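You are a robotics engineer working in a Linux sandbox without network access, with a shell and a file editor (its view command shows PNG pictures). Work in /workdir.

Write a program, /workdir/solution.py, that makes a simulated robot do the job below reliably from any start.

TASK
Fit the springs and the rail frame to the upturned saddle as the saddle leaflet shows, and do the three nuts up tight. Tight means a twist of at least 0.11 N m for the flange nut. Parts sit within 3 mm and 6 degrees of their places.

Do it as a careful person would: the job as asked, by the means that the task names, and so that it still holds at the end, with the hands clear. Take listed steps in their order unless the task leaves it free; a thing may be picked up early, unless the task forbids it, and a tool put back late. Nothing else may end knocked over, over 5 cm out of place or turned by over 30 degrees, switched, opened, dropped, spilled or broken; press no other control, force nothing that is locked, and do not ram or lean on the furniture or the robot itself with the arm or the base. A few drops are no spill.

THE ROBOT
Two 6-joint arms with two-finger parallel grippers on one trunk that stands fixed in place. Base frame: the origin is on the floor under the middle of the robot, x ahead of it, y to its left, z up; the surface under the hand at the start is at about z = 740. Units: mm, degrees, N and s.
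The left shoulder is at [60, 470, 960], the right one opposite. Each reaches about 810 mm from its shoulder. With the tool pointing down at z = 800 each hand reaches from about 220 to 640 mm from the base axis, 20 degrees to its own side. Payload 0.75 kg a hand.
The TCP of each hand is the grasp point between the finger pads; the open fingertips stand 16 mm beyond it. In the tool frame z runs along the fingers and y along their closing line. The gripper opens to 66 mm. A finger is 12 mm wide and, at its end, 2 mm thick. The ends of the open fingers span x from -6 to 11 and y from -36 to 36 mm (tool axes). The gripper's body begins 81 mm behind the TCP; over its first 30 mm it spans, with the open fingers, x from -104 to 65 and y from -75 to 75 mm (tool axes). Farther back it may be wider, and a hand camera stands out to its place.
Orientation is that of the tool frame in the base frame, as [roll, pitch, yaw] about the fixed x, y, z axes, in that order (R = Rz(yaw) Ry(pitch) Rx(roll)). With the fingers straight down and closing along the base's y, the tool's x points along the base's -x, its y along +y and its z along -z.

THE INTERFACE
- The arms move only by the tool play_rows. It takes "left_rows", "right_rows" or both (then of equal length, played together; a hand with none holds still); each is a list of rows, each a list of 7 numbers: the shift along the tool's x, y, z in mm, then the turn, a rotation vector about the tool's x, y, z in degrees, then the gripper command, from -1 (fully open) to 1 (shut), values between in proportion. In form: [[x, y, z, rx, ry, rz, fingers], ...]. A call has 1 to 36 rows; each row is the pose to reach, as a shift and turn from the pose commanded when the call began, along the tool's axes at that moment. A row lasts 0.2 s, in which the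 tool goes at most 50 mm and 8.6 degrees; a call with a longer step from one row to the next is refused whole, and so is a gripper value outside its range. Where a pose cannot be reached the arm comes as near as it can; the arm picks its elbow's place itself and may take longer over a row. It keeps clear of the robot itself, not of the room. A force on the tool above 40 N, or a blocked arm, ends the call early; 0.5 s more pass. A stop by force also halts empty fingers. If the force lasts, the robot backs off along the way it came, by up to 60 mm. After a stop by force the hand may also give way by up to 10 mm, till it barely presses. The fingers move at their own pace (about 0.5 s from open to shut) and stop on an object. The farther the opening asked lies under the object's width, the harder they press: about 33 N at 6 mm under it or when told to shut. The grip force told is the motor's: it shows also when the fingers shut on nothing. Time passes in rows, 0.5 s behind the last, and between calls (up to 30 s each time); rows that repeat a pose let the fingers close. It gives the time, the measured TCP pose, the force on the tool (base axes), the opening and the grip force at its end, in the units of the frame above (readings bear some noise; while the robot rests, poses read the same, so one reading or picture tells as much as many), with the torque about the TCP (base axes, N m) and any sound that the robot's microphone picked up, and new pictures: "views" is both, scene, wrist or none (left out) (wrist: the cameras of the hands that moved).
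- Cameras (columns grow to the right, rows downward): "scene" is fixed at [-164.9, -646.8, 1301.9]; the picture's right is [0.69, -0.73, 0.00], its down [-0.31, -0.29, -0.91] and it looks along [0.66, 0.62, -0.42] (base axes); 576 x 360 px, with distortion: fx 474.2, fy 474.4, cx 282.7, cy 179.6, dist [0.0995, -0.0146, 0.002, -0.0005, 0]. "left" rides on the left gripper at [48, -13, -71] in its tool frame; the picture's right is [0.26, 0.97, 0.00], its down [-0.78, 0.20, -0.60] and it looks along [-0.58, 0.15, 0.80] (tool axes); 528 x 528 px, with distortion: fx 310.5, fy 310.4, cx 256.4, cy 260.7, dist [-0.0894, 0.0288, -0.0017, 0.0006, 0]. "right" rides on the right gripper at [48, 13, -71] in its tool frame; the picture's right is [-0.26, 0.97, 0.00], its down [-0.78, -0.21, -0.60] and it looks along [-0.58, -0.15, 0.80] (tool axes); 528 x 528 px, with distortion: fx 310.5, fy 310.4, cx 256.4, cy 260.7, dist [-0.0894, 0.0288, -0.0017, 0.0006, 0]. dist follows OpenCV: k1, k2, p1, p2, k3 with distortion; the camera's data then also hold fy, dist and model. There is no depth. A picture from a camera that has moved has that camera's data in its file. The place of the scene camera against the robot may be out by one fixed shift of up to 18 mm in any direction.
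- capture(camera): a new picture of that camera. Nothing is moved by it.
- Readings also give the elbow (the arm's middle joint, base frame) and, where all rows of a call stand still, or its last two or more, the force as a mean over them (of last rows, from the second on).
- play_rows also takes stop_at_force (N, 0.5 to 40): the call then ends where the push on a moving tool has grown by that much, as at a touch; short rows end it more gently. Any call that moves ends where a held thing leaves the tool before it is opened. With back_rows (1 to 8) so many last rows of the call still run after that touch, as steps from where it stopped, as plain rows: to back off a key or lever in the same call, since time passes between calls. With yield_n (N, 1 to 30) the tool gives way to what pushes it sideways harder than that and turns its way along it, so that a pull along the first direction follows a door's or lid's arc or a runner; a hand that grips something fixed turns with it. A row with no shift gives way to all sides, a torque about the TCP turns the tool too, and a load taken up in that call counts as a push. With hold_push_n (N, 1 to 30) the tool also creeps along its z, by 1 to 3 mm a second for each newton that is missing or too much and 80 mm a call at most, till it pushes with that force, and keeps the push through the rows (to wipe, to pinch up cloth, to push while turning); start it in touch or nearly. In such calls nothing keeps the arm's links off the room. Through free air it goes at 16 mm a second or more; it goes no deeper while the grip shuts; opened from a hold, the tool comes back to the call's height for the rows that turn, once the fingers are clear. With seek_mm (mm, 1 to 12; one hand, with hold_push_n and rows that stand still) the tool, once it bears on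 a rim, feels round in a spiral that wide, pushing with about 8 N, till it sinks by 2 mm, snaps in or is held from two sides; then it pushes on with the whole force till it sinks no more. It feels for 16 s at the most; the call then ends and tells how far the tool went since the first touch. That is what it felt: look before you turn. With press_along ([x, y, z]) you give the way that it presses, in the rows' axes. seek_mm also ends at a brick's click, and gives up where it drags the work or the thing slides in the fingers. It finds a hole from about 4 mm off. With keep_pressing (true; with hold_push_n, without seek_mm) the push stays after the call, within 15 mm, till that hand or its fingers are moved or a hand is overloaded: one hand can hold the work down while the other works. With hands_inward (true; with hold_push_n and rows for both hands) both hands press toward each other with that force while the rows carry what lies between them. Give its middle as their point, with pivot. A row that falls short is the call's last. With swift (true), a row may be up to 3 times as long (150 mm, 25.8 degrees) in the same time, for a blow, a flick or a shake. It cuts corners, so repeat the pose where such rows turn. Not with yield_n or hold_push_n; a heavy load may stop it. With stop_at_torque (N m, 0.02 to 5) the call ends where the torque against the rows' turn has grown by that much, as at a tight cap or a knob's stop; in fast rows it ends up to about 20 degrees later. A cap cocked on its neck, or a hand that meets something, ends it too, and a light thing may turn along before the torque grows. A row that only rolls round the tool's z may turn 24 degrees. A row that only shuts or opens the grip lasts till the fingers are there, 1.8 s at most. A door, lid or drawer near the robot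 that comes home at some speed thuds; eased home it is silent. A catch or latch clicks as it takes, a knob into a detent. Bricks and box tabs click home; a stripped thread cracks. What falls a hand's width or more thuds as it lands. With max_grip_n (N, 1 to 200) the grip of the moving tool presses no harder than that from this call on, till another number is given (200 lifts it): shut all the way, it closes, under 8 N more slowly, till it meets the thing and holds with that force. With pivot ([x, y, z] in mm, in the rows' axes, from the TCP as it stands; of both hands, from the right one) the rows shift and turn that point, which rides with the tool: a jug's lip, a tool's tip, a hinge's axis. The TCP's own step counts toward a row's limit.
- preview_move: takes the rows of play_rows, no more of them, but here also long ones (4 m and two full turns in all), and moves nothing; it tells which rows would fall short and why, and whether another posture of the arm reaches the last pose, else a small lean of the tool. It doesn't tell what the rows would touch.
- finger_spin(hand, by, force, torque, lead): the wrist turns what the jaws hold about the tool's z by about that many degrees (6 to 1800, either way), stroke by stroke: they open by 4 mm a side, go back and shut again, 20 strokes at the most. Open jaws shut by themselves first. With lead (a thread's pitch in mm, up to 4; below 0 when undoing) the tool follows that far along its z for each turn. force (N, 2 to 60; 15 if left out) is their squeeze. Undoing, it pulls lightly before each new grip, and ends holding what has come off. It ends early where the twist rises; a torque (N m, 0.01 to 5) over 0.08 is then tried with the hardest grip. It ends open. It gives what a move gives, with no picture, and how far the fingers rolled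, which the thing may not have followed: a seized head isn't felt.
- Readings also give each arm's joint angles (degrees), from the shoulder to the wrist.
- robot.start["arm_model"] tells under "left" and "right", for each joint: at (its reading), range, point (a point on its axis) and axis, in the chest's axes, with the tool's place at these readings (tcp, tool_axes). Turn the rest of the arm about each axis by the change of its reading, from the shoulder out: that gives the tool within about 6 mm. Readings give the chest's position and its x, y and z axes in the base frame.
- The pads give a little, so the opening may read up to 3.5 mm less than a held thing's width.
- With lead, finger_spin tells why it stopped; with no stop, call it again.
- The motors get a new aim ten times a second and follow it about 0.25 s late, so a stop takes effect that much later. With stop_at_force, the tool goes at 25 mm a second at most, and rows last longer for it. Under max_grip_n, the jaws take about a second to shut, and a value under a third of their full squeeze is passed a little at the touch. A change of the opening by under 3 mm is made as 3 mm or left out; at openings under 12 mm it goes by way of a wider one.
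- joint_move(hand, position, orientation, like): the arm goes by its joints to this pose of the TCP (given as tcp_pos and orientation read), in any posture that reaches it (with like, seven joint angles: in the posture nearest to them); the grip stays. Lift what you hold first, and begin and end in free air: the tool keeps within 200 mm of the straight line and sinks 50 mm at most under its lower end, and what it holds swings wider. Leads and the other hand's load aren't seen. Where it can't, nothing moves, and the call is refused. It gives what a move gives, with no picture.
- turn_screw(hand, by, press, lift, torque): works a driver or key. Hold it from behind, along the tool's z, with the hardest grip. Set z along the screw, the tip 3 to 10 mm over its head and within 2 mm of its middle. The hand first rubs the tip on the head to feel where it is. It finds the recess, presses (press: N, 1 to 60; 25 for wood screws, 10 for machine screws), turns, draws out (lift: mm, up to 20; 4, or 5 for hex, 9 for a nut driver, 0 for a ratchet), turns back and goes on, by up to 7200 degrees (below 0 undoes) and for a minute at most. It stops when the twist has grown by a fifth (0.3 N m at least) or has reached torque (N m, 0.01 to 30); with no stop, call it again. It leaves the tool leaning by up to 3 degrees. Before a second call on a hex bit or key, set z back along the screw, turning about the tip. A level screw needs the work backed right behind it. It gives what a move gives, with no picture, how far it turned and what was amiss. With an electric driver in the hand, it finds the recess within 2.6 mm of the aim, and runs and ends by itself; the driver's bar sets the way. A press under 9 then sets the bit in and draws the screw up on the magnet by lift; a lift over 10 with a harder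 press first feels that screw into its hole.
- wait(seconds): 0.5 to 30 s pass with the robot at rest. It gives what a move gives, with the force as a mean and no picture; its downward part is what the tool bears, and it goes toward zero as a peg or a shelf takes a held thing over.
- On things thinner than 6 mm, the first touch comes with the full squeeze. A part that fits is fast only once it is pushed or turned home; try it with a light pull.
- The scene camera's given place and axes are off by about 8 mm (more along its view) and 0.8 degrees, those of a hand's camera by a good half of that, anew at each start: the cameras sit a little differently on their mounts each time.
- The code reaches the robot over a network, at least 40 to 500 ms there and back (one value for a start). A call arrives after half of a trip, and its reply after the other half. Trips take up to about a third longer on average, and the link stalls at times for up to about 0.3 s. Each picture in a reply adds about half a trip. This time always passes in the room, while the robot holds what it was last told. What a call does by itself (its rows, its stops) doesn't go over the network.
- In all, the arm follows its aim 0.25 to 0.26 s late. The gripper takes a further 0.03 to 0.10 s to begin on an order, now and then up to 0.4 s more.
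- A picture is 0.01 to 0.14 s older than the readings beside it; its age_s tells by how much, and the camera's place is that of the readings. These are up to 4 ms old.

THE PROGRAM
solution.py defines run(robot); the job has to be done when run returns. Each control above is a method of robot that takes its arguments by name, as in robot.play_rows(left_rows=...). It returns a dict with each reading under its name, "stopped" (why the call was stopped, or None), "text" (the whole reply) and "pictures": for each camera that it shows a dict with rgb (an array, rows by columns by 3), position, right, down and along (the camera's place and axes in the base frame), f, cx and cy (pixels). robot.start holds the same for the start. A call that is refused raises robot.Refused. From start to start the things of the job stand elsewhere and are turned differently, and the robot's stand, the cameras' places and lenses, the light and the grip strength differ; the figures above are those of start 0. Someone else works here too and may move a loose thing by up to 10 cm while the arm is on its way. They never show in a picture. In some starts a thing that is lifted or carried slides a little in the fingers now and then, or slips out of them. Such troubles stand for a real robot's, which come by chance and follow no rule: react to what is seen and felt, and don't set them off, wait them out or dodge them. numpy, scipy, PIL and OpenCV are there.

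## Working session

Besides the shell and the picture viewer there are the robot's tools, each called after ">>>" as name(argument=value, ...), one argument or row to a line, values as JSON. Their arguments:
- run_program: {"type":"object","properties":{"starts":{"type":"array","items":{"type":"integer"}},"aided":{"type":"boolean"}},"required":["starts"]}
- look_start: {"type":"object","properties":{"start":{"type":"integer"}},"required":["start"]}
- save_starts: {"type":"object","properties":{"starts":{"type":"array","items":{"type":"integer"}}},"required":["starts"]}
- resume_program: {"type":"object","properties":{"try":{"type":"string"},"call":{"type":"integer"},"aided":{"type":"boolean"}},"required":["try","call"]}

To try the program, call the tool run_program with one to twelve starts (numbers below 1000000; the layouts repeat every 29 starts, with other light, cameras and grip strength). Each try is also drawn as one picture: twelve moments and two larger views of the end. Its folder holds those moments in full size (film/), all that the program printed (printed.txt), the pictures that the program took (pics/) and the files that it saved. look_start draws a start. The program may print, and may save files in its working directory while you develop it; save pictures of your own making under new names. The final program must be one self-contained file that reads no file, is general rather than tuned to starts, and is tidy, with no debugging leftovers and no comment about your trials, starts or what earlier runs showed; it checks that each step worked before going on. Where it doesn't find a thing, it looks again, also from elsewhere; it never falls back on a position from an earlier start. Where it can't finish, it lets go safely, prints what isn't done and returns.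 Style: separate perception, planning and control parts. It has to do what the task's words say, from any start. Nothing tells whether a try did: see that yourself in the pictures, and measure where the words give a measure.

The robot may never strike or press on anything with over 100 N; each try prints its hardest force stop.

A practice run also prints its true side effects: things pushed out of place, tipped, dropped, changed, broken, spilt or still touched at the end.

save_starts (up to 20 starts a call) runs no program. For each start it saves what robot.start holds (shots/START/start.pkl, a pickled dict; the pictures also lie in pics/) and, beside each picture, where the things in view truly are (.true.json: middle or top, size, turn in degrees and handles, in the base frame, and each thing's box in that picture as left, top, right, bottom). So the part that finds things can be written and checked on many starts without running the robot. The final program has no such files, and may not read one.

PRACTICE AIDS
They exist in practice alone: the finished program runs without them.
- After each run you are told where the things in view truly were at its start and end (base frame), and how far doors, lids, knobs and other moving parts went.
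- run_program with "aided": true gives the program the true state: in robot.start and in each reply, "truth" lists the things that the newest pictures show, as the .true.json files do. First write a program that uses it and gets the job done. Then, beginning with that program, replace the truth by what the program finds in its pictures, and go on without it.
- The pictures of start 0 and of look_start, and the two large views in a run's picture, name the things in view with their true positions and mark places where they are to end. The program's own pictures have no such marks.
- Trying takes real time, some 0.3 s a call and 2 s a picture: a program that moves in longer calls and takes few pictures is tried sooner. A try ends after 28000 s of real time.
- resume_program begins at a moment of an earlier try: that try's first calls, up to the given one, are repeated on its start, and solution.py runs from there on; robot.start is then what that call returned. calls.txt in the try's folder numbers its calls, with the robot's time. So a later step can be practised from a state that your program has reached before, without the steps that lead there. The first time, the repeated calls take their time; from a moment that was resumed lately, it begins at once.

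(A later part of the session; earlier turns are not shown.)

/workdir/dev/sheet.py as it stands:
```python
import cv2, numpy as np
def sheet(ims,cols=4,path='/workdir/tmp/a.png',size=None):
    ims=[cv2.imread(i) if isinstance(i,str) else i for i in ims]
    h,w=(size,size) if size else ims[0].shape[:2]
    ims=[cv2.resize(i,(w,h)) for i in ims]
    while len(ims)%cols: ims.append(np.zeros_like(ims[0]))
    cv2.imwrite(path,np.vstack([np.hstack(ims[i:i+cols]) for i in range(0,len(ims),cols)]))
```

>>> run_program(
  starts=[275,252,253,254],
)

```text
start 275: the program ran to its end; ended at 1369 s after 411 calls; force stops 0; side effects: none; picture: runs/044_start275/film.png
truly, at the start (base frame, mm): spring cup middle [335.0, 50.0, 761.0], turned -90.0 degrees; spring cup middle [335.0, 190.0, 757.0], turned -90.0 degrees; large coil spring middle [394.0, 253.0, 770.0], turned -91.0 degrees; spring cup middle [410.0, 50.0, 761.0], turned -90.0 degrees; spring cup middle [410.0, 190.0, 757.0], turned -90.0 degrees; large coil spring middle [464.0, 251.0, 770.0], turned 81.0 degrees; small nose spring middle [274.0, 258.0, 760.0], turned -121.0 degrees; rail frame middle [365.0, -443.0, 764.0], turned -6.0 degrees; cross brace middle [500.0, 145.0, 760.0], turned -90.0 degrees; flange nut middle [505.0, -317.0, 762.0], turned -90.0 degrees; flange nut middle [505.0, -379.0, 762.0], turned -90.0 degrees; flange nut middle [505.0, -441.0, 762.0], turned -90.0 degrees; saddle top middle [405.0, -135.0, 805.0], turned -90.0 degrees; saddle board middle [430.0, -140.0, 764.0], turned -90.0 degrees
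truly, at the end (base frame, mm): spring cup middle [344.0, -60.0, 776.0], turned 1.0 degrees; spring cup middle [527.0, -7.0, 753.0], turned 131.0 degrees; large coil spring middle [343.0, -61.0, 805.0], turned -60.0 degrees; spring cup middle [410.0, 50.0, 761.0], turned -90.0 degrees; spring cup middle [410.0, 190.0, 757.0], turned -90.0 degrees; large coil spring middle [463.0, -60.0, 802.0], turned 79.0 degrees; small nose spring middle [274.0, 258.0, 760.0], turned -121.0 degrees; rail frame middle [365.0, -443.0, 764.0], turned -6.0 degrees; cross brace middle [500.0, 145.0, 760.0], turned -90.0 degrees; flange nut middle [505.0, -317.0, 762.0], turned -90.0 degrees; flange nut middle [505.0, -379.0, 762.0], turned -90.0 degrees; flange nut middle [505.0, -441.0, 762.0], turned -90.0 degrees; saddle board middle [430.0, -140.0, 764.0], turned -90.0 degrees; saddle top middle [405.0, -134.0, 805.0], turned -89.0 degrees; saddle leaflet middle [700.0, -415.0, 873.0], turned -90.0 degrees
c132 Setback: the large spring does not go onto its stud.
c178 Setback: the large spring on the far stud is not seen in its place.
c200 Setback: the large spring is not where it was.
c223 Setback: the large spring is not where it was.
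c246 Setback: the large spring is not where it was.
c304 Setback: the large spring does not go onto its stud.
c355 Setback: the large spring on the far stud is not seen in its place.
undone []
real time 1373

start 252: the program ran to its end; ended at 718 s after 265 calls; force stops 0; side effects: none; picture: runs/044_start252/film.png
truly, at the start (base frame, mm): spring cup middle [385.0, 100.0, 761.0], turned -90.0 degrees; spring cup middle [385.0, 240.0, 757.0], turned -90.0 degrees; large coil spring middle [303.0, 34.0, 770.0], turned 147.0 degrees; spring cup middle [460.0, 100.0, 761.0], turned -90.0 degrees; spring cup middle [460.0, 240.0, 757.0], turned -90.0 degrees; large coil spring middle [305.0, 178.0, 770.0], turned -63.0 degrees; small nose spring middle [524.0, 306.0, 760.0], turned 121.0 degrees; rail frame middle [424.0, -431.0, 763.0], turned -180.0 degrees; cross brace middle [550.0, 195.0, 760.0], turned -90.0 degrees; flange nut middle [555.0, -267.0, 762.0], turned -90.0 degrees; flange nut middle [555.0, -329.0, 762.0], turned -90.0 degrees; flange nut middle [555.0, -391.0, 762.0], turned -90.0 degrees; saddle top middle [455.0, -85.0, 805.0], turned -90.0 degrees; saddle board middle [480.0, -90.0, 764.0], turned -90.0 degrees; folded orange t-shirt middle [775.0, 192.0, 771.0], turned -89.0 degrees
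truly, at the end (base frame, mm): spring cup middle [513.0, -11.0, 776.0], turned -128.0 degrees; spring cup middle [393.0, -11.0, 776.0], turned 150.0 degrees; large coil spring middle [512.0, -11.0, 805.0], turned -161.0 degrees; spring cup middle [460.0, 100.0, 761.0], turned -70.0 degrees; spring cup middle [460.0, 240.0, 757.0], turned -90.0 degrees; large coil spring middle [393.0, -12.0, 805.0], turned 52.0 degrees; small nose spring middle [523.0, 305.0, 760.0], turned 121.0 degrees; rail frame middle [424.0, -432.0, 763.0], turned 179.0 degrees; cross brace middle [550.0, 195.0, 760.0], turned -90.0 degrees; flange nut middle [555.0, -267.0, 762.0], turned -90.0 degrees; flange nut middle [555.0, -329.0, 762.0], turned -90.0 degrees; flange nut middle [555.0, -391.0, 762.0], turned -90.0 degrees; cage nut middle [590.0, -615.0, 761.0], turned -90.0 degrees; saddle board middle [480.0, -90.0, 764.0], turned -90.0 degrees; saddle top middle [454.0, -87.0, 805.0], turned -90.0 degrees; saddle leaflet middle [750.0, -365.0, 873.0], turned -90.0 degrees
c119 Setback: the large spring does not go onto its stud.
c212 Setback: the large spring does not go onto its stud.
c222 Setback: the large spring is not where it was.
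undone []
real time 896

start 253: the program ran to its end; ended at 786 s after 290 calls; force stops 0; side effects: none; picture: runs/044_start253/film.png
truly, at the start (base frame, mm): spring cup middle [385.0, 50.0, 761.0], turned -90.0 degrees; spring cup middle [385.0, 190.0, 757.0], turned -90.0 degrees; large coil spring middle [317.0, 248.0, 770.0], turned 160.0 degrees; spring cup middle [460.0, 50.0, 761.0], turned -90.0 degrees; spring cup middle [460.0, 190.0, 757.0], turned -90.0 degrees; large coil spring middle [302.0, -85.0, 770.0], turned 37.0 degrees; small nose spring middle [472.0, 254.0, 760.0], turned -29.0 degrees; rail frame middle [440.0, -391.0, 782.0], turned -90.0 degrees; cross brace middle [550.0, 145.0, 760.0], turned -90.0 degrees; flange nut middle [555.0, -317.0, 762.0], turned -90.0 degrees; flange nut middle [555.0, -379.0, 762.0], turned -90.0 degrees; flange nut middle [555.0, -441.0, 762.0], turned -90.0 degrees; saddle top middle [455.0, -135.0, 805.0], turned -90.0 degrees; saddle board middle [480.0, -140.0, 764.0], turned -90.0 degrees; folded orange t-shirt middle [775.0, 142.0, 771.0], turned -89.0 degrees
truly, at the end (base frame, mm): spring cup middle [513.0, -60.0, 776.0], turned -134.0 degrees; spring cup middle [393.0, -62.0, 776.0], turned 149.0 degrees; large coil spring middle [394.0, -62.0, 805.0], turned 109.0 degrees; spring cup middle [479.0, 65.0, 760.0], turned -81.0 degrees; spring cup middle [460.0, 190.0, 757.0], turned -90.0 degrees; large coil spring middle [512.0, -60.0, 805.0], turned 52.0 degrees; small nose spring middle [472.0, 254.0, 760.0], turned -29.0 degrees; rail frame middle [440.0, -391.0, 782.0], turned -90.0 degrees; cross brace middle [550.0, 145.0, 760.0], turned -90.0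 degrees; flange nut middle [555.0, -317.0, 762.0], turned -90.0 degrees; flange nut middle [555.0, -379.0, 762.0], turned -90.0 degrees; flange nut middle [555.0, -441.0, 762.0], turned -90.0 degrees; saddle board middle [480.0, -140.0, 764.0], turned -90.0 degrees; saddle top middle [454.0, -137.0, 805.0], turned -89.0 degrees
c136 Setback: the large spring does not go onto its stud.
c229 Setback: the large spring does not go onto its stud.
c239 Setback: the large spring is not where it was.
undone []
real time 1147

start 254: the program ran to its end; ended at 961 s after 300 calls; force stops 0; side effects: none; picture: runs/044_start254/film.png
truly, at the start (base frame, mm): spring cup middle [385.0, 100.0, 761.0], turned -90.0 degrees; spring cup middle [385.0, 240.0, 757.0], turned -90.0 degrees; large coil spring middle [353.0, 307.0, 770.0], turned 111.0 degrees; spring cup middle [460.0, 100.0, 761.0], turned -90.0 degrees; spring cup middle [460.0, 240.0, 757.0], turned -90.0 degrees; large coil spring middle [594.0, -102.0, 779.0], turned 176.0 degrees; small nose spring middle [598.0, -153.0, 769.0], turned -107.0 degrees; rail frame middle [384.0, -389.0, 762.0], turned -12.0 degrees; cross brace middle [550.0, 195.0, 760.0], turned -90.0 degrees; flange nut middle [555.0, -267.0, 762.0], turned -90.0 degrees; flange nut middle [555.0, -329.0, 762.0], turned -90.0 degrees; flange nut middle [555.0, -391.0, 762.0], turned -90.0 degrees; saddle top middle [455.0, -85.0, 805.0], turned -90.0 degrees; saddle board middle [480.0, -90.0, 764.0], turned -90.0 degrees
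truly, at the end (base frame, mm): spring cup middle [513.0, -11.0, 776.0], turned -165.0 degrees; spring cup middle [393.0, -11.0, 776.0], turned 95.0 degrees; large coil spring middle [393.0, -12.0, 805.0], turned 78.0 degrees; spring cup middle [461.0, 100.0, 761.0], turned -92.0 degrees; spring cup middle [460.0, 240.0, 757.0], turned -90.0 degrees; large coil spring middle [513.0, -10.0, 805.0], turned 159.0 degrees; small nose spring middle [598.0, -153.0, 769.0], turned -107.0 degrees; rail frame middle [384.0, -389.0, 761.0], turned -12.0 degrees; cross brace middle [550.0, 195.0, 760.0], turned -90.0 degrees; flange nut middle [555.0, -267.0, 762.0], turned -90.0 degrees; flange nut middle [555.0, -329.0, 762.0], turned -90.0 degrees; flange nut middle [555.0, -391.0, 762.0], turned -90.0 degrees; cage nut middle [590.0, -615.0, 761.0], turned -90.0 degrees; saddle board middle [480.0, -90.0, 764.0], turned -90.0 degrees; saddle top middle [454.0, -87.0, 805.0], turned -90.0 degrees; saddle leaflet middle [750.0, -365.0, 873.0], turned -90.0 degrees
c112 Setback: the large spring does not go onto its stud.
c209 Setback: the large spring does not go onto its stud.
c219 Setback: the large spring is not where it was.
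c239 Setback: the large spring is not where it was.
c256 Setback: the large spring is not where it was.
undone []
real time 1172
```

```bash
cd /workdir && grep -n "STEP\|SAY\|JOB\|PLAN\|INJECTED\|HOOKING\|ON SADDLE\|FOUND\|TEXT" runs/044_start275/trace.txt | cut -c1-220
```

```text
1:STEP fit lower spring cup on the far stud c0 t0 rt1
2:JOB survey c0 t0 rt1
26:  FOUND large spring [-40.8 392.7 6.2] [0 -3 -0]
28:  FOUND upper spring cup [-94.7 330.2 4.0] [-0 -0 -0]
29:  FOUND upper spring cup [-19.6 330.6 4.0] [-0 -0 0]
38:  FOUND large spring [34.8 392.8 -9.0] [-0 0 -0]
39:PLAN upper spring cup left cost 1.4+4.0 pitch 40->72 yaw -120->10 from [-94.7 330.2 4.0] to [64.1 187.7 41.7]
70:  FOUND lower spring cup [43.6 180.9 0.0] [0 0 0]
72:PLAN lower spring cup right cost 1.9+2.0 pitch 25->25 yaw 60->15 from [43.6 180.9 0.0] to [35.4 80.8 28.0]
119:  ON SADDLE lower spring cup [0.0 0.0 0.0 0.0 0.0 0.0]
120:STEP fit lower spring cup on the near stud c47 t150 rt145
121:JOB survey c47 t150 rt145
142:  FOUND lower spring cup [-94.8 190.1 8.0] [-0 -0 -0]
151:  FOUND large spring [34.7 392.8 -9.0] [-0 0 -0]
159:  FOUND large spring [-34.7 394.4 -9.0] [-0 -0 -0]
161:PLAN lower spring cup right cost 0.1+1.8 pitch 10->10 yaw 60->150 from [-94.8 190.1 8.0] to [-84.7 80.4 28.0]
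213:  ON SADDLE lower spring cup [0.0 0.0 0.0 0.0 0.0 0.0]
214:STEP fit large spring on the far stud c80 t267 rt248
216:PLAN large spring left cost 1.9+1.0 pitch 30->30 yaw -105->-60 from [34.7 392.8 -9.0] to [35.2 79.9 26.3]
233:INJECTED
412:SAY c132 t384 rt482 Setback: the large spring does not go onto its stud.
413:JOB recover c132 t384 rt482
438:STEP fit large spring on the far stud c141 t408 rt525
439:JOB inspect c141 t408 rt525
447:  ON SADDLE large spring None
448:JOB survey c144 t419 rt533
481:  FOUND large spring [-35.7 394.0 -9.0] [-0 0 -0]
483:  FOUND large spring [100.4 135.2 0.0] [0 0 0]
485:PLAN large spring right cost 1.2+0.6 pitch 25->25 yaw 30->31 from [100.4 135.2 0.0] to [34.3 83.0 26.3]
540:  ON SADDLE large spring [2.1 -6.1 -3.4 -1.1 -6.4 0.0]
541:SAY c178 t542 rt633 Setback: the large spring on the far stud is not seen in its place.
542:JOB recover c178 t542 rt633
543:STEP fit large spring on the far stud c178 t542 rt633
544:JOB inspect c178 t542 rt633
552:  ON SADDLE large spring [4.0 -6.9 -4.9 -3.8 -8.0 -0.0]
553:JOB survey c181 t555 rt643
587:  FOUND large spring [-35.7 394.2 -9.0] [-0 0 0]
589:PLAN large spring right cost 0.1+0.2 pitch 14->10 yaw 63->61 from [38.3 75.9 21.4] to [34.2 82.9 26.3]
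594:SAY c200 t638 rt709 Setback: the large spring is not where it was.
595:JOB recover c200 t638 rt709
597:STEP fit large spring on the far stud c201 t640 rt710
598:JOB inspect c201 t640 rt710
606:  ON SADDLE large spring [-1.6 -3.7 -3.6 0.5 -1.8 0.0]
607:JOB survey c204 t651 rt718
641:  FOUND large spring [-35.7 394.3 -9.0] [0 -0 0]
643:PLAN large spring right cost 0.3+0.5 pitch 12->10 yaw 1->1 from [32.9 79.2 22.7] to [34.3 83.0 26.3]
648:SAY c223 t732 rt783 Setback: the large spring is not where it was.
649:JOB recover c223 t732 rt783
651:STEP fit large spring on the far stud c224 t735 rt785
652:JOB inspect c224 t735 rt785
660:  ON SADDLE large spring [-3.3 -2.2 -4.1 2.1 -0.3 -0.0]
661:JOB survey c227 t744 rt792
695:  FOUND large spring [-35.9 394.1 -9.0] [0 0 0]
697:PLAN large spring right cost 0.3+0.6 pitch 12->10 yaw 91->91 from [31.1 80.7 22.2] to [34.3 82.9 26.3]
702:SAY c246 t826 rt856 Setback: the large spring is not where it was.
703:JOB recover c246 t826 rt856
705:STEP fit large spring on the far stud c247 t829 rt857
706:JOB inspect c247 t829 rt857
714:  ON SADDLE large spring [-2.9 -2.1 -4.5 2.0 -0.3 0.0]
715:JOB survey c250 t841 rt867
749:  FOUND large spring [-35.7 394.3 -9.0] [0 0 0]
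751:PLAN large spring right cost 1.1+1.0 pitch 32->30 yaw 76->76 from [31.1 80.9 21.8] to [34.3 83.0 26.3]
766:INJECTED
882:SAY c304 t1001 rt1019 Setback: the large spring does not go onto its stud.
883:JOB recover c304 t1001 rt1019
884:HOOKING
911:STEP fit large spring on the far stud c315 t1029 rt1055
912:JOB inspect c315 t1029 rt1055
920:  ON SADDLE large spring None
921:JOB survey c318 t1041 rt1063
954:  FOUND large spring [73.4 0.3 0.0] [0 0 0]
963:  FOUND large spring [-35.9 394.1 -9.0] [-0 -0 -0]
965:PLAN large spring right cost 0.2+1.6 pitch 15->15 yaw 30->-29 from [73.4 0.3 0.0] to [34.2 82.7 26.3]
1016:  ON SADDLE large spring [3.3 -4.2 -4.6 -1.3 -6.1 -0.0]
1017:SAY c355 t1179 rt1193 Setback: the large spring on the far stud is not seen in its place.
1018:JOB recover c355 t1179 rt1193
1019:STEP fit large spring on the far stud c355 t1179 rt1193
1020:JOB inspect c355 t1179 rt1193
1028:  ON SADDLE large spring [-1.5 -0.9 -3.7 2.2 0.0 -0.0]
1029:JOB survey c358 t1192 rt1202
1063:  FOUND large spring [-35.8 394.3 -9.0] [-0 -0 0]
1064:PLAN large spring left cost 1.2+1.2 pitch 34->35 yaw -30->-29 from [32.7 81.7 22.6] to [34.3 83.0 26.3]
1123:  ON SADDLE large spring [-0.6 -1.6 -3.4 1.6 0.0 -0.0]
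1124:STEP fit large spring on the near stud c393 t1315 rt1316
1125:PLAN large spring left cost 0.9+0.2 pitch 15->15 yaw -90->-59 from [-35.8 394.3 -9.0] to [-85.5 80.7 26.3]
1182:  ON SADDLE large spring [0.0 0.0 0.0 0.0 0.0 0.0]
1183:JOB stand_clear c410 t1364 rt1370
1184:JOB recover c410 t1364 rt1370
```

View /workdir/runs/044_start275/film.png

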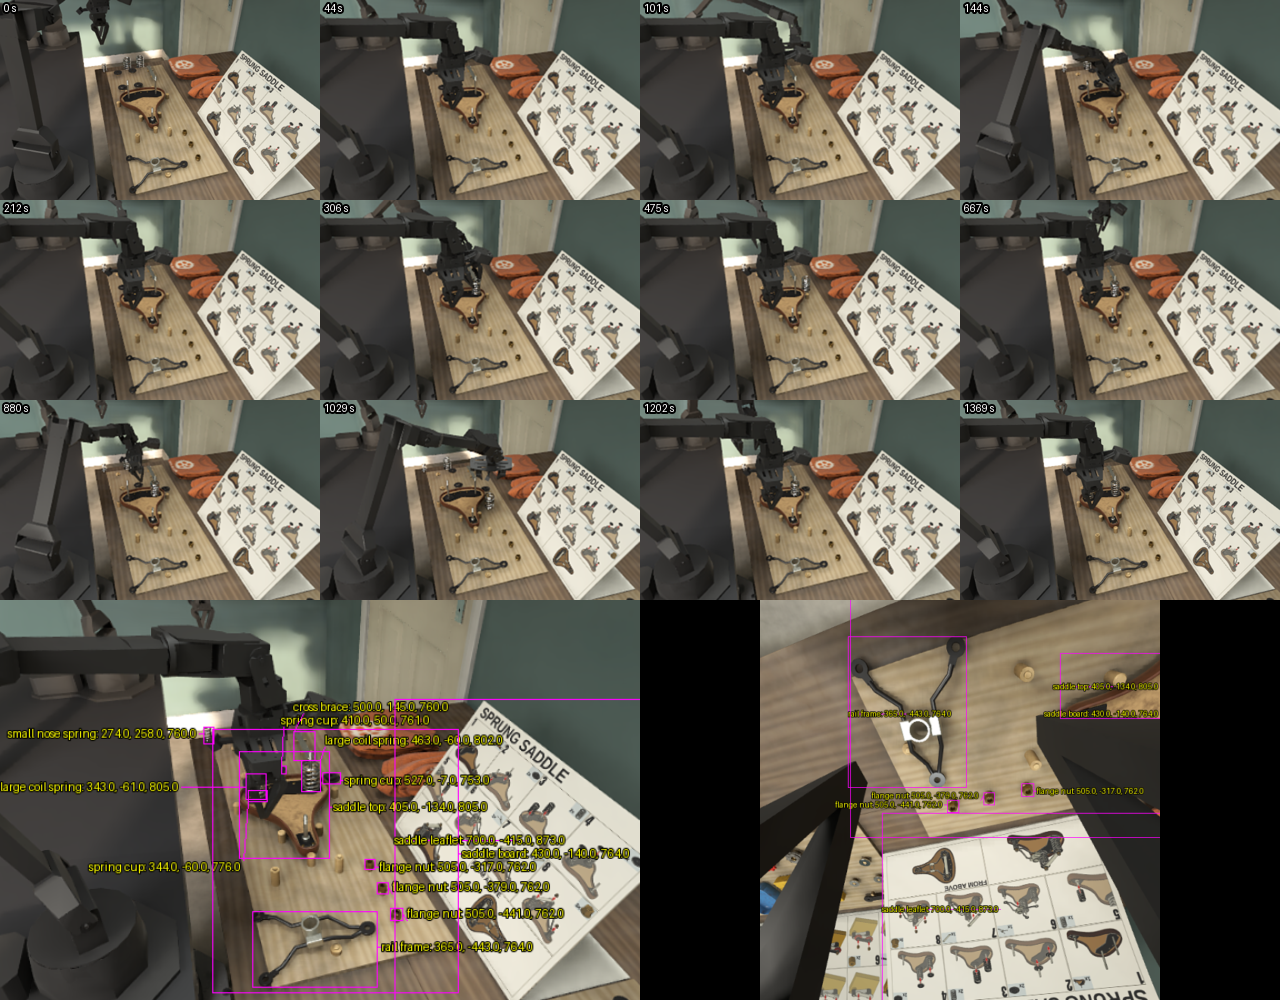

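```bash
cd /workdir && sed -n 233,437p runs/044_start275/trace.txt | grep -v "fit(\|see#" | cut -c1-200; cat dev/picsheet.py; ls runs/044_start275/pics | grep -v json | sed -n 60,130p | tr '\n' ' '
```

```text
INJECTED
  l c87 t294 rt267 tip [34.5 78.3 160.6] err [-2.2 -0.1 -1.0 0.2 0.1 -0.2] q [-51 -30 34 -6 56 9] F [6 -9 0] tw -0.03 op 38.2
  _thread [85.9]
  _align [90.4, 1.2]
  l c88 t296 rt269 tip [35.1 78.6 145.0] err [-1.7 0.7 -0.8 0.3 0.1 0.2] q [-51 -30 36 -6 54 9] F [-8 8 -4] tw 0.10 op 38.2
    IN HAND True hold [-2.2 0.0 -5.0 -0.4 -0.0 -0.2] miss [1.0 0.3 -91.9 -0.0 -0.1 -0.3]
  l c89 t298 rt271 tip [36.0 77.4 148.0] err [-0.6 0.1 0.1 0.0 0.3 -0.2] q [-51 -30 36 -6 54 9] F [-5 5 -2] tw -0.02 op 38.2
    IN HAND True hold [-2.1 0.1 -5.0 -0.4 0.0 -0.2] miss [0.1 0.5 -92.6 0.1 0.1 -0.2]
  _dip [15.7]
  l c90 t301 rt274 tip [34.8 78.3 130.9] err [-0.2 -0.4 -1.3 -0.0 0.1 -0.1] q [-51 -28 35 -6 54 9] F [5 -7 -0] tw -0.10 op 38.2
    IN HAND True hold [-2.1 0.2 -5.1 -0.6 0.1 -0.2] miss [1.7 -0.9 -75.5 -1.1 -0.8 -0.0]
  _thread [6.0]
  _align [10.5, 1.2]
  l c91 t304 rt279 tip [38.3 75.0 67.4] err [1.2 -1.8 1.7 -0.2 -0.1 0.0] q [-51 -24 41 -7 43 11] F [6 -7 -1] tw -0.07 op 38.4
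    IN HAND True hold [-2.2 0.1 -5.0 -0.6 0.0 -0.2] miss [-0.1 2.8 -11.5 0.1 -0.1 0.0]
  l c92 t306 rt281 tip [36.3 75.6 66.7] err [-1.1 -0.7 0.2 -0.2 0.4 0.0] q [-51 -24 41 -7 43 11] F [-2 2 -2] tw 0.05 op 38.4
    IN HAND True hold [-2.2 0.1 -5.1 -0.6 0.0 -0.2] miss [-0.6 3.2 -12.2 0.0 -0.0 -0.0]
  l c93 t308 rt283 tip [37.8 76.0 68.9] err [0.3 -0.4 2.0 0.1 -0.0 -0.2] q [-51 -24 40 -7 44 11] F [-5 7 -1] tw 0.03 op 38.4
    IN HAND True hold [-2.2 0.1 -5.0 -0.6 0.0 -0.2] miss [-1.5 1.7 -13.6 -0.5 0.1 0.2]
  _dip [16.6]
  l c94 t311 rt290 tip [36.9 77.3 60.6] err [1.3 -1.4 8.2 -0.8 -0.5 -0.0] q [-51 -24 41 -7 44 11] F [-7 10 2] tw 0.05 op 38.2
    IN HAND True hold [-2.2 -0.1 -5.0 -0.5 -0.0 -0.2] miss [0.1 0.3 -5.4 -0.7 -0.4 -0.2]
  l c95 t312 rt297 tip [36.4 77.1 64.5] err [-0.5 -0.0 -4.8 0.2 0.1 -0.2] q [-51 -24 40 -7 45 11] F [6 -7 -2] tw -0.09 op 38.2
  _align [10.5, 1.2]
  l c96 t314 rt301 tip [37.9 75.0 63.1] err [-0.9 0.2 -2.7 0.4 0.2 -0.1] q [-51 -23 40 -7 44 12] F [3 -4 -1] tw -0.04 op 37.9
    IN HAND True hold [-2.2 -0.1 -5.0 -0.5 -0.0 -0.2] miss [-0.8 2.6 -7.8 -0.4 -0.2 0.3]
  l c97 t316 rt306 tip [37.9 75.0 61.9] err [-0.9 0.2 -3.9 0.1 0.3 0.1] q [-51 -23 40 -7 43 11] F [7 -8 -3] tw 0.10 op 37.9
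    IN HAND True hold [-2.2 0.2 -5.0 -0.7 -0.1 -0.2] miss [-0.8 2.4 -6.4 -0.2 -0.1 -0.2]
  l c98 t318 rt312 tip [37.8 75.0 63.7] err [-1.1 0.4 -2.2 0.2 0.2 -0.1] q [-51 -24 40 -8 44 12] F [3 -5 -3] tw -0.06 op 37.9
    IN HAND True hold [-2.2 0.2 -5.0 -0.7 -0.1 -0.2] miss [-1.1 2.4 -8.3 -0.2 -0.2 0.1]
  _dip [11.3]
  l c99 t320 rt320 tip [38.2 74.9 61.8] err [1.7 -1.9 9.4 -0.8 -0.5 -0.2] q [-51 -23 40 -8 44 12] F [-4 5 1] tw 0.08 op 37.9
    IN HAND True hold [-2.2 0.2 -5.0 -0.7 -0.1 -0.2] miss [-0.9 2.7 -6.5 -0.1 -0.3 0.3]
  l c100 t322 rt325 tip [37.5 75.2 64.5] err [-0.6 0.4 -4.9 0.3 0.3 0.1] q [-51 -23 39 -8 45 12] F [11 -14 -3] tw 0.06 op 37.9
  _align [10.5, 1.2]
  l c101 t324 rt332 tip [36.0 78.8 63.5] err [-1.0 0.5 -2.3 0.1 0.1 -0.0] q [-51 -25 42 -8 42 12] F [-3 2 -2] tw 0.03 op 37.9
    IN HAND True hold [-2.2 0.2 -5.0 -0.7 -0.1 -0.2] miss [2.2 -0.2 -8.4 0.0 -0.2 0.3]
  l c102 t326 rt336 tip [35.5 77.9 64.0] err [-1.0 -0.7 0.2 -0.1 0.2 -0.1] q [-51 -25 42 -8 43 12] F [-0 0 -1] tw 0.06 op 37.9
    IN HAND True hold [-2.2 0.2 -5.0 -0.7 -0.1 -0.2] miss [1.5 -0.1 -9.1 -0.1 0.1 0.6]
  l c103 t328 rt340 tip [35.6 77.6 64.6] err [-0.8 -0.9 0.3 -0.3 0.3 -0.1] q [-51 -25 42 -8 43 12] F [-2 0 -2] tw 0.04 op 37.9
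    IN HAND True hold [-2.2 0.2 -5.0 -0.7 -0.1 -0.2] miss [1.2 0.0 -9.2 -0.1 0.1 0.7]
  l c104 t330 rt345 tip [35.5 78.0 63.8] err [-0.9 -0.5 -0.5 -0.3 0.1 0.0] q [-51 -25 43 -8 42 12] F [-4 3 -3] tw 0.06 op 37.9
    IN HAND True hold [-2.2 0.2 -5.0 -0.7 -0.1 -0.2] miss [1.2 0.0 -8.3 -0.1 0.2 0.7]
  l c105 t331 rt350 tip [35.1 77.9 63.2] err [-0.9 -1.0 -0.1 -0.3 0.1 -0.1] q [-51 -25 43 -8 42 12] F [-0 1 -2] tw 0.06 op 37.9
    IN HAND True hold [-2.2 0.2 -5.0 -0.7 -0.1 -0.2] miss [1.3 0.2 -7.8 -0.1 0.2 0.8]
  l c106 t333 rt356 tip [35.0 77.9 64.5] err [-1.4 -1.0 -1.4 0.1 0.0 -0.4] q [-51 -25 43 -8 42 12] F [7 -10 -3] tw -0.06 op 37.9
    IN HAND True hold [-2.2 0.2 -5.0 -0.7 -0.1 -0.2] miss [1.4 0.4 -9.0 -0.1 -0.0 0.5]
  _dip [12.0]
  l c107 t336 rt364 tip [34.9 77.5 62.0] err [1.6 -2.2 9.6 -1.0 -0.5 -0.0] q [-51 -25 43 -8 42 12] F [4 -5 2] tw 0.09 op 37.9
    IN HAND True hold [-2.2 0.2 -5.0 -0.7 -0.1 -0.2] miss [-0.4 2.3 -6.3 0.0 -0.0 1.4]
  l c108 t338 rt369 tip [35.0 78.2 64.9] err [-0.3 0.6 -4.5 0.0 -0.0 0.3] q [-51 -25 43 -8 42 12] F [13 -15 -4] tw 0.02 op 37.9
  _align [10.5, 1.2]
  l c109 t339 rt373 tip [36.4 77.9 65.9] err [-1.6 -0.9 0.1 -0.1 0.3 0.1] q [-51 -25 42 -7 43 10] F [5 -7 -2] tw 0.11 op 37.9
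    IN HAND True hold [-2.2 0.2 -5.0 -0.7 -0.1 -0.2] miss [-1.3 1.9 -10.5 0.1 -0.2 -0.1]
  l c110 t341 rt378 tip [36.7 77.6 65.5] err [-1.3 -0.8 -0.6 -0.1 0.2 -0.2] q [-51 -25 42 -7 42 10] F [7 -9 -1] tw 0.09 op 37.9
    IN HAND True hold [-2.1 0.3 -5.0 -0.8 -0.0 -0.2] miss [-1.8 2.0 -10.0 -0.1 0.2 -0.0]
  l c111 t343 rt383 tip [36.7 77.6 65.6] err [-1.1 -0.7 0.2 -0.2 0.3 -0.0] q [-51 -25 42 -7 42 10] F [4 -6 -1] tw 0.06 op 37.9
    IN HAND True hold [-2.1 0.4 -5.0 -0.8 -0.0 -0.2] miss [-1.7 1.8 -10.1 -0.1 0.3 -0.0]
  l c112 t344 rt387 tip [36.7 77.4 65.5] err [-1.1 -0.7 -0.0 -0.3 0.3 -0.0] q [-51 -25 43 -7 42 10] F [-3 2 -2] tw 0.07 op 37.9
    IN HAND True hold [-2.1 0.4 -5.0 -0.8 -0.0 -0.2] miss [-1.8 1.9 -10.1 -0.1 0.3 -0.0]
  l c113 t346 rt392 tip [36.9 77.8 64.7] err [-0.9 -0.4 -0.9 -0.2 0.4 -0.0] q [-51 -25 43 -7 42 10] F [7 -10 -2] tw 0.09 op 37.9
    IN HAND True hold [-2.1 0.4 -5.0 -0.8 -0.0 -0.2] miss [-1.8 1.9 -9.8 -0.0 0.3 -0.0]
  l c114 t348 rt397 tip [36.8 77.9 64.5] err [-1.1 -0.4 -0.6 -0.2 0.2 0.0] q [-51 -25 43 -7 42 10] F [-3 3 -2] tw 0.07 op 37.9
    IN HAND True hold [-2.1 0.4 -5.0 -0.8 -0.0 -0.2] miss [-1.5 1.5 -8.6 -0.1 0.4 -0.1]
  _dip [11.6]
  l c115 t350 rt404 tip [36.6 77.8 61.8] err [1.6 -2.0 9.3 -0.9 -0.4 0.1] q [-51 -25 43 -7 42 10] F [-4 2 2] tw 0.03 op 37.9
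    IN HAND True hold [-2.1 0.4 -5.0 -0.8 -0.0 -0.2] miss [-1.5 1.8 -6.2 0.0 0.2 -0.2]
  l c116 t352 rt409 tip [35.6 78.1 67.2] err [-1.0 0.4 -2.3 0.1 0.2 0.1] q [-51 -25 43 -7 42 10] F [8 -9 -3] tw -0.01 op 37.9
  _align [10.5, 1.2]
  l c117 t354 rt414 tip [34.6 80.0 63.9] err [0.4 1.5 -2.0 0.0 -0.3 0.4] q [-51 -26 44 -7 41 10] F [11 -14 -4] tw -0.04 op 37.9
    IN HAND True hold [-2.2 0.2 -5.0 -0.7 -0.0 -0.2] miss [0.7 -0.5 -8.5 0.1 0.1 -0.3]
  l c118 t356 rt419 tip [34.7 80.0 64.0] err [0.7 0.9 -0.2 0.2 -0.3 -0.0] q [-51 -26 44 -7 41 10] F [-2 0 -3] tw -0.05 op 37.9
    IN HAND True hold [-2.2 0.1 -5.0 -0.6 -0.0 -0.2] miss [0.7 -0.4 -8.6 0.2 0.1 -0.3]
  l c119 t357 rt424 tip [34.8 79.9 64.3] err [0.8 0.8 0.0 0.3 -0.2 0.0] q [-51 -26 44 -7 41 10] F [-2 1 -2] tw -0.06 op 37.9
    IN HAND True hold [-2.2 0.1 -5.0 -0.6 -0.0 -0.2] miss [0.7 -0.3 -8.9 0.2 0.1 -0.3]
  l c120 t359 rt428 tip [35.2 79.7 64.8] err [1.1 0.8 0.2 0.2 -0.3 -0.0] q [-51 -26 44 -7 41 10] F [4 -4 -3] tw -0.03 op 37.9
    IN HAND True hold [-2.2 0.1 -5.0 -0.6 -0.0 -0.2] miss [0.4 0.0 -9.6 0.3 0.1 -0.3]
  l c121 t361 rt432 tip [34.8 79.8 65.4] err [0.6 0.9 0.2 0.2 0.0 -0.1] q [-51 -26 44 -7 41 10] F [-8 8 -2] tw -0.07 op 37.9
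    IN HAND True hold [-2.2 0.1 -5.0 -0.6 -0.0 -0.2] miss [0.6 0.0 -9.8 0.4 -0.1 -0.3]
  l c122 t362 rt437 tip [35.4 79.5 65.5] err [1.1 0.6 0.1 0.3 -0.2 0.0] q [-51 -26 44 -7 41 10] F [-5 6 -3] tw -0.05 op 37.9
    IN HAND True hold [-2.2 0.1 -5.0 -0.6 -0.0 -0.2] miss [0.4 0.1 -10.1 0.4 -0.2 -0.3]
  _dip [13.1]
  l c123 t365 rt446 tip [35.1 79.8 60.8] err [1.6 -1.9 8.3 -0.7 -0.6 -0.3] q [-51 -25 44 -7 41 11] F [-5 5 0] tw -0.01 op 37.9
    IN HAND True hold [-2.2 0.1 -5.0 -0.7 -0.1 -0.2] miss [0.2 0.2 -5.4 0.2 -0.1 0.1]
  l c124 t367 rt450 tip [34.8 80.6 63.3] err [-0.4 0.9 -6.1 0.3 0.2 -0.3] q [-51 -26 44 -7 42 11] F [6 -8 -5] tw -0.07 op 37.9
  _align [10.5, 1.2]
  l c125 t369 rt452 tip [38.8 80.7 67.6] err [1.4 0.2 1.8 -0.2 0.1 -0.2] q [-50 -25 43 -8 42 11] F [7 -9 -1] tw 0.07 op 37.9
    IN HAND True hold [-2.2 0.1 -5.0 -0.6 -0.0 -0.2] miss [-3.4 -0.6 -12.7 0.3 -0.2 0.3]
  _dip [15.7]
  l c126 t372 rt459 tip [39.4 80.0 67.1] err [2.8 -2.9 14.7 -1.1 -0.8 0.1] q [-50 -25 43 -8 42 11] F [-9 10 3] tw 0.13 op 37.9
    IN HAND True hold [-2.2 0.2 -5.0 -0.6 -0.0 -0.2] miss [-4.0 -0.0 -11.5 0.3 -0.3 0.2]
  l c127 t374 rt462 tip [40.1 79.3 68.8] err [0.7 -0.6 -0.6 -0.0 -0.1 -0.0] q [-50 -25 42 -8 43 11] F [8 -9 -1] tw 0.03 op 37.9
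  _align [10.5, 1.2]
  l c128 t375 rt465 tip [39.1 79.2 67.1] err [3.9 2.5 1.3 -0.1 -0.0 0.1] q [-51 -25 42 -7 42 10] F [-4 5 -1] tw -0.02 op 37.9
    IN HAND True hold [-2.1 0.3 -5.0 -0.6 -0.0 -0.2] miss [-4.2 0.5 -11.7 0.1 0.0 -0.1]
  l c129 t377 rt469 tip [39.1 79.3 67.0] err [4.1 2.6 1.0 -0.1 -0.1 0.4] q [-51 -25 43 -6 42 9] F [-4 6 -2] tw 0.07 op 37.9
    IN HAND True hold [-2.1 0.3 -5.0 -0.5 -0.0 -0.2] miss [-4.0 0.6 -11.6 0.1 0.0 -0.4]
  l c130 t379 rt472 tip [35.0 77.3 66.4] err [0.0 0.5 0.4 0.2 -0.2 -0.0] q [-51 -25 43 -6 42 9] F [-7 8 -3] tw 0.01 op 37.9
    IN HAND True hold [-2.2 0.3 -5.0 -0.6 0.0 -0.2] miss [-0.5 2.1 -10.8 -0.3 0.2 -0.0]
  _dip [13.8]
  l c131 t382 rt477 tip [35.4 78.1 61.1] err [1.9 -1.6 8.7 -0.7 -0.6 0.2] q [-51 -25 43 -6 42 9] F [-2 4 2] tw 0.02 op 37.9
    IN HAND True hold [-2.2 0.3 -5.0 -0.6 0.0 -0.2] miss [-0.1 1.7 -5.7 -0.5 0.0 -0.2]
  l c132 t384 rt482 tip [35.1 78.7 64.4] err [-0.4 0.5 -4.9 0.1 -0.2 0.1] q [-51 -25 43 -5 42 9] F [12 -15 -4] tw -0.02 op 37.9
SAY c132 t384 rt482 Setback: the large spring does not go onto its stud.
JOB recover c132 t384 rt482
  l c133 t387 rt489 tip [33.9 79.8 163.7] err [-1.4 0.5 -5.1 0.4 0.2 -0.1] q [-52 -30 34 -4 57 7] F [1 -1 -3] tw 0.00 op 37.9
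  l c134 t392 rt496 tip [97.4 135.9 70.2] err [-0.1 0.7 1.3 0.2 0.1 0.4] q [-45 -27 45 -0 42 -3] F [-7 8 -2] tw 0.04 op 37.9
  _align [9.0, 4.0]
  l c135 t395 rt500 tip [96.3 135.4 38.0] err [-1.0 0.7 -0.1 0.1 0.1 -0.1] q [-45 -24 46 -1 37 -2] F [-6 9 -2] tw 0.05 op 37.9
    IN HAND True hold [-2.2 0.1 -5.0 -0.5 -0.0 -0.2] miss [1.8 0.4 -8.7 0.1 -0.2 0.1]
  _lower [1.0]
  l c136 t397 rt505 tip [99.5 130.9 37.7] err [1.9 -3.8 8.5 -0.8 -0.6 0.1] q [-45 -24 45 -0 36 -2] F [3 -2 3] tw 0.10 op 37.7
    IN HAND True hold [-2.2 0.1 -5.0 -0.5 -0.0 -0.2] miss [-2.7 4.2 -8.4 0.8 0.7 -0.0]
  l c137 t399 rt513 tip [100.9 130.3 37.1] err [3.3 -4.2 11.9 -1.2 -0.9 0.1] q [-45 -23 45 -0 36 -2] F [-2 2 4] tw 0.01 op 37.7
    IN HAND True hold [-2.2 0.1 -5.1 -0.6 0.0 -0.2] miss [-4.2 5.2 -8.1 1.2 0.9 -0.2]
  _let_go []
  l c138 t401 rt519 tip [101.3 129.7 37.4] err [0.2 -0.4 0.2 -0.1 -0.1 -0.0] q [-45 -23 45 -0 36 -2] F [4 -4 -1] tw 0.06 op 37.7
  set_opening 57 c139 t402 rt521 -> 56.6 gf 0.0
  l c140 t405 rt523 tip [101.9 129.2 80.8] err [0.8 -1.0 -1.4 0.1 0.1 -0.0] q [-45 -27 43 -0 41 -2] F [-5 6 -2] tw 0.05 op 56.6
  l c141 t408 rt525 tip [100.7 128.9 132.7] err [-1.2 -0.9 -2.4 0.1 0.3 -0.2] q [-45 -30 39 -1 49 -2] F [-2 3 -2] tw 0.05 op 56.6
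# sheet.py RUN first last [cols] [size]
import sys, glob, cv2, numpy as np
run, a, b = sys.argv[1], int(sys.argv[2]), int(sys.argv[3]); cols = int(sys.argv[4]) if len(sys.argv)>4 else 5; size=int(sys.argv[5]) if len(sys.argv)>5 else 300
ims=[]
for p in sorted(glob.glob(f'/workdir/runs/{run}/pics/*.png')):
    n=p.split('/')[-1]
    if a<=int(n[:3])<=b:
        im=cv2.resize(cv2.imread(p),(size,size),interpolation=cv2.INTER_AREA); cv2.putText(im,n[:5],(4,18),0,0.6,(0,255,255),2); ims.append(im)
while len(ims)%cols: ims.append(np.zeros_like(ims[0]))
cv2.imwrite(sys.argv[6] if len(sys.argv)>6 else '/workdir/tmp/a.png',np.vstack([np.hstack(ims[i:i+cols]) for i in range(0,len(ims),cols)]))
120_left.png 121_left.png 123_left.png 124_left.png 126_left.png 127_left.png 128_left.png 129_left.png 132_left.png 133_left.png 134_left.png 135_left.png 136_left.png 137_left.png 138_left.png 140_left.png 141_left.png 143_left.png 144_left.png 145_left.png 146_left.png 147_left.png 149_left.png 150_left.png 151_left.png 152_left.png 153_left.png 155_left.png 156_left.png 158_left.png 159_left.png 161_left.png 162_left.png 163_left.png 164_left.png 169_left.png 170_left.png 171_left.png 175_left.png 177_left.png 178_left.png 179_left.png 180_left.png 182_left.png 183_left.png 184_left.png 186_right.png 187_right.png 188_right.png 189_right.png 191_right.png 192_right.png 193_right.png 195_left.png 197_left.png 198_left.png 200_right.png 202_right.png 205_right.png 207_right.png 208_right.png 209_right.png 210_right.png 211_right.png 215_right.png 216_right.png 217_right.png 218_right.png 219_right.png 220_right.png 221_right.png 
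```

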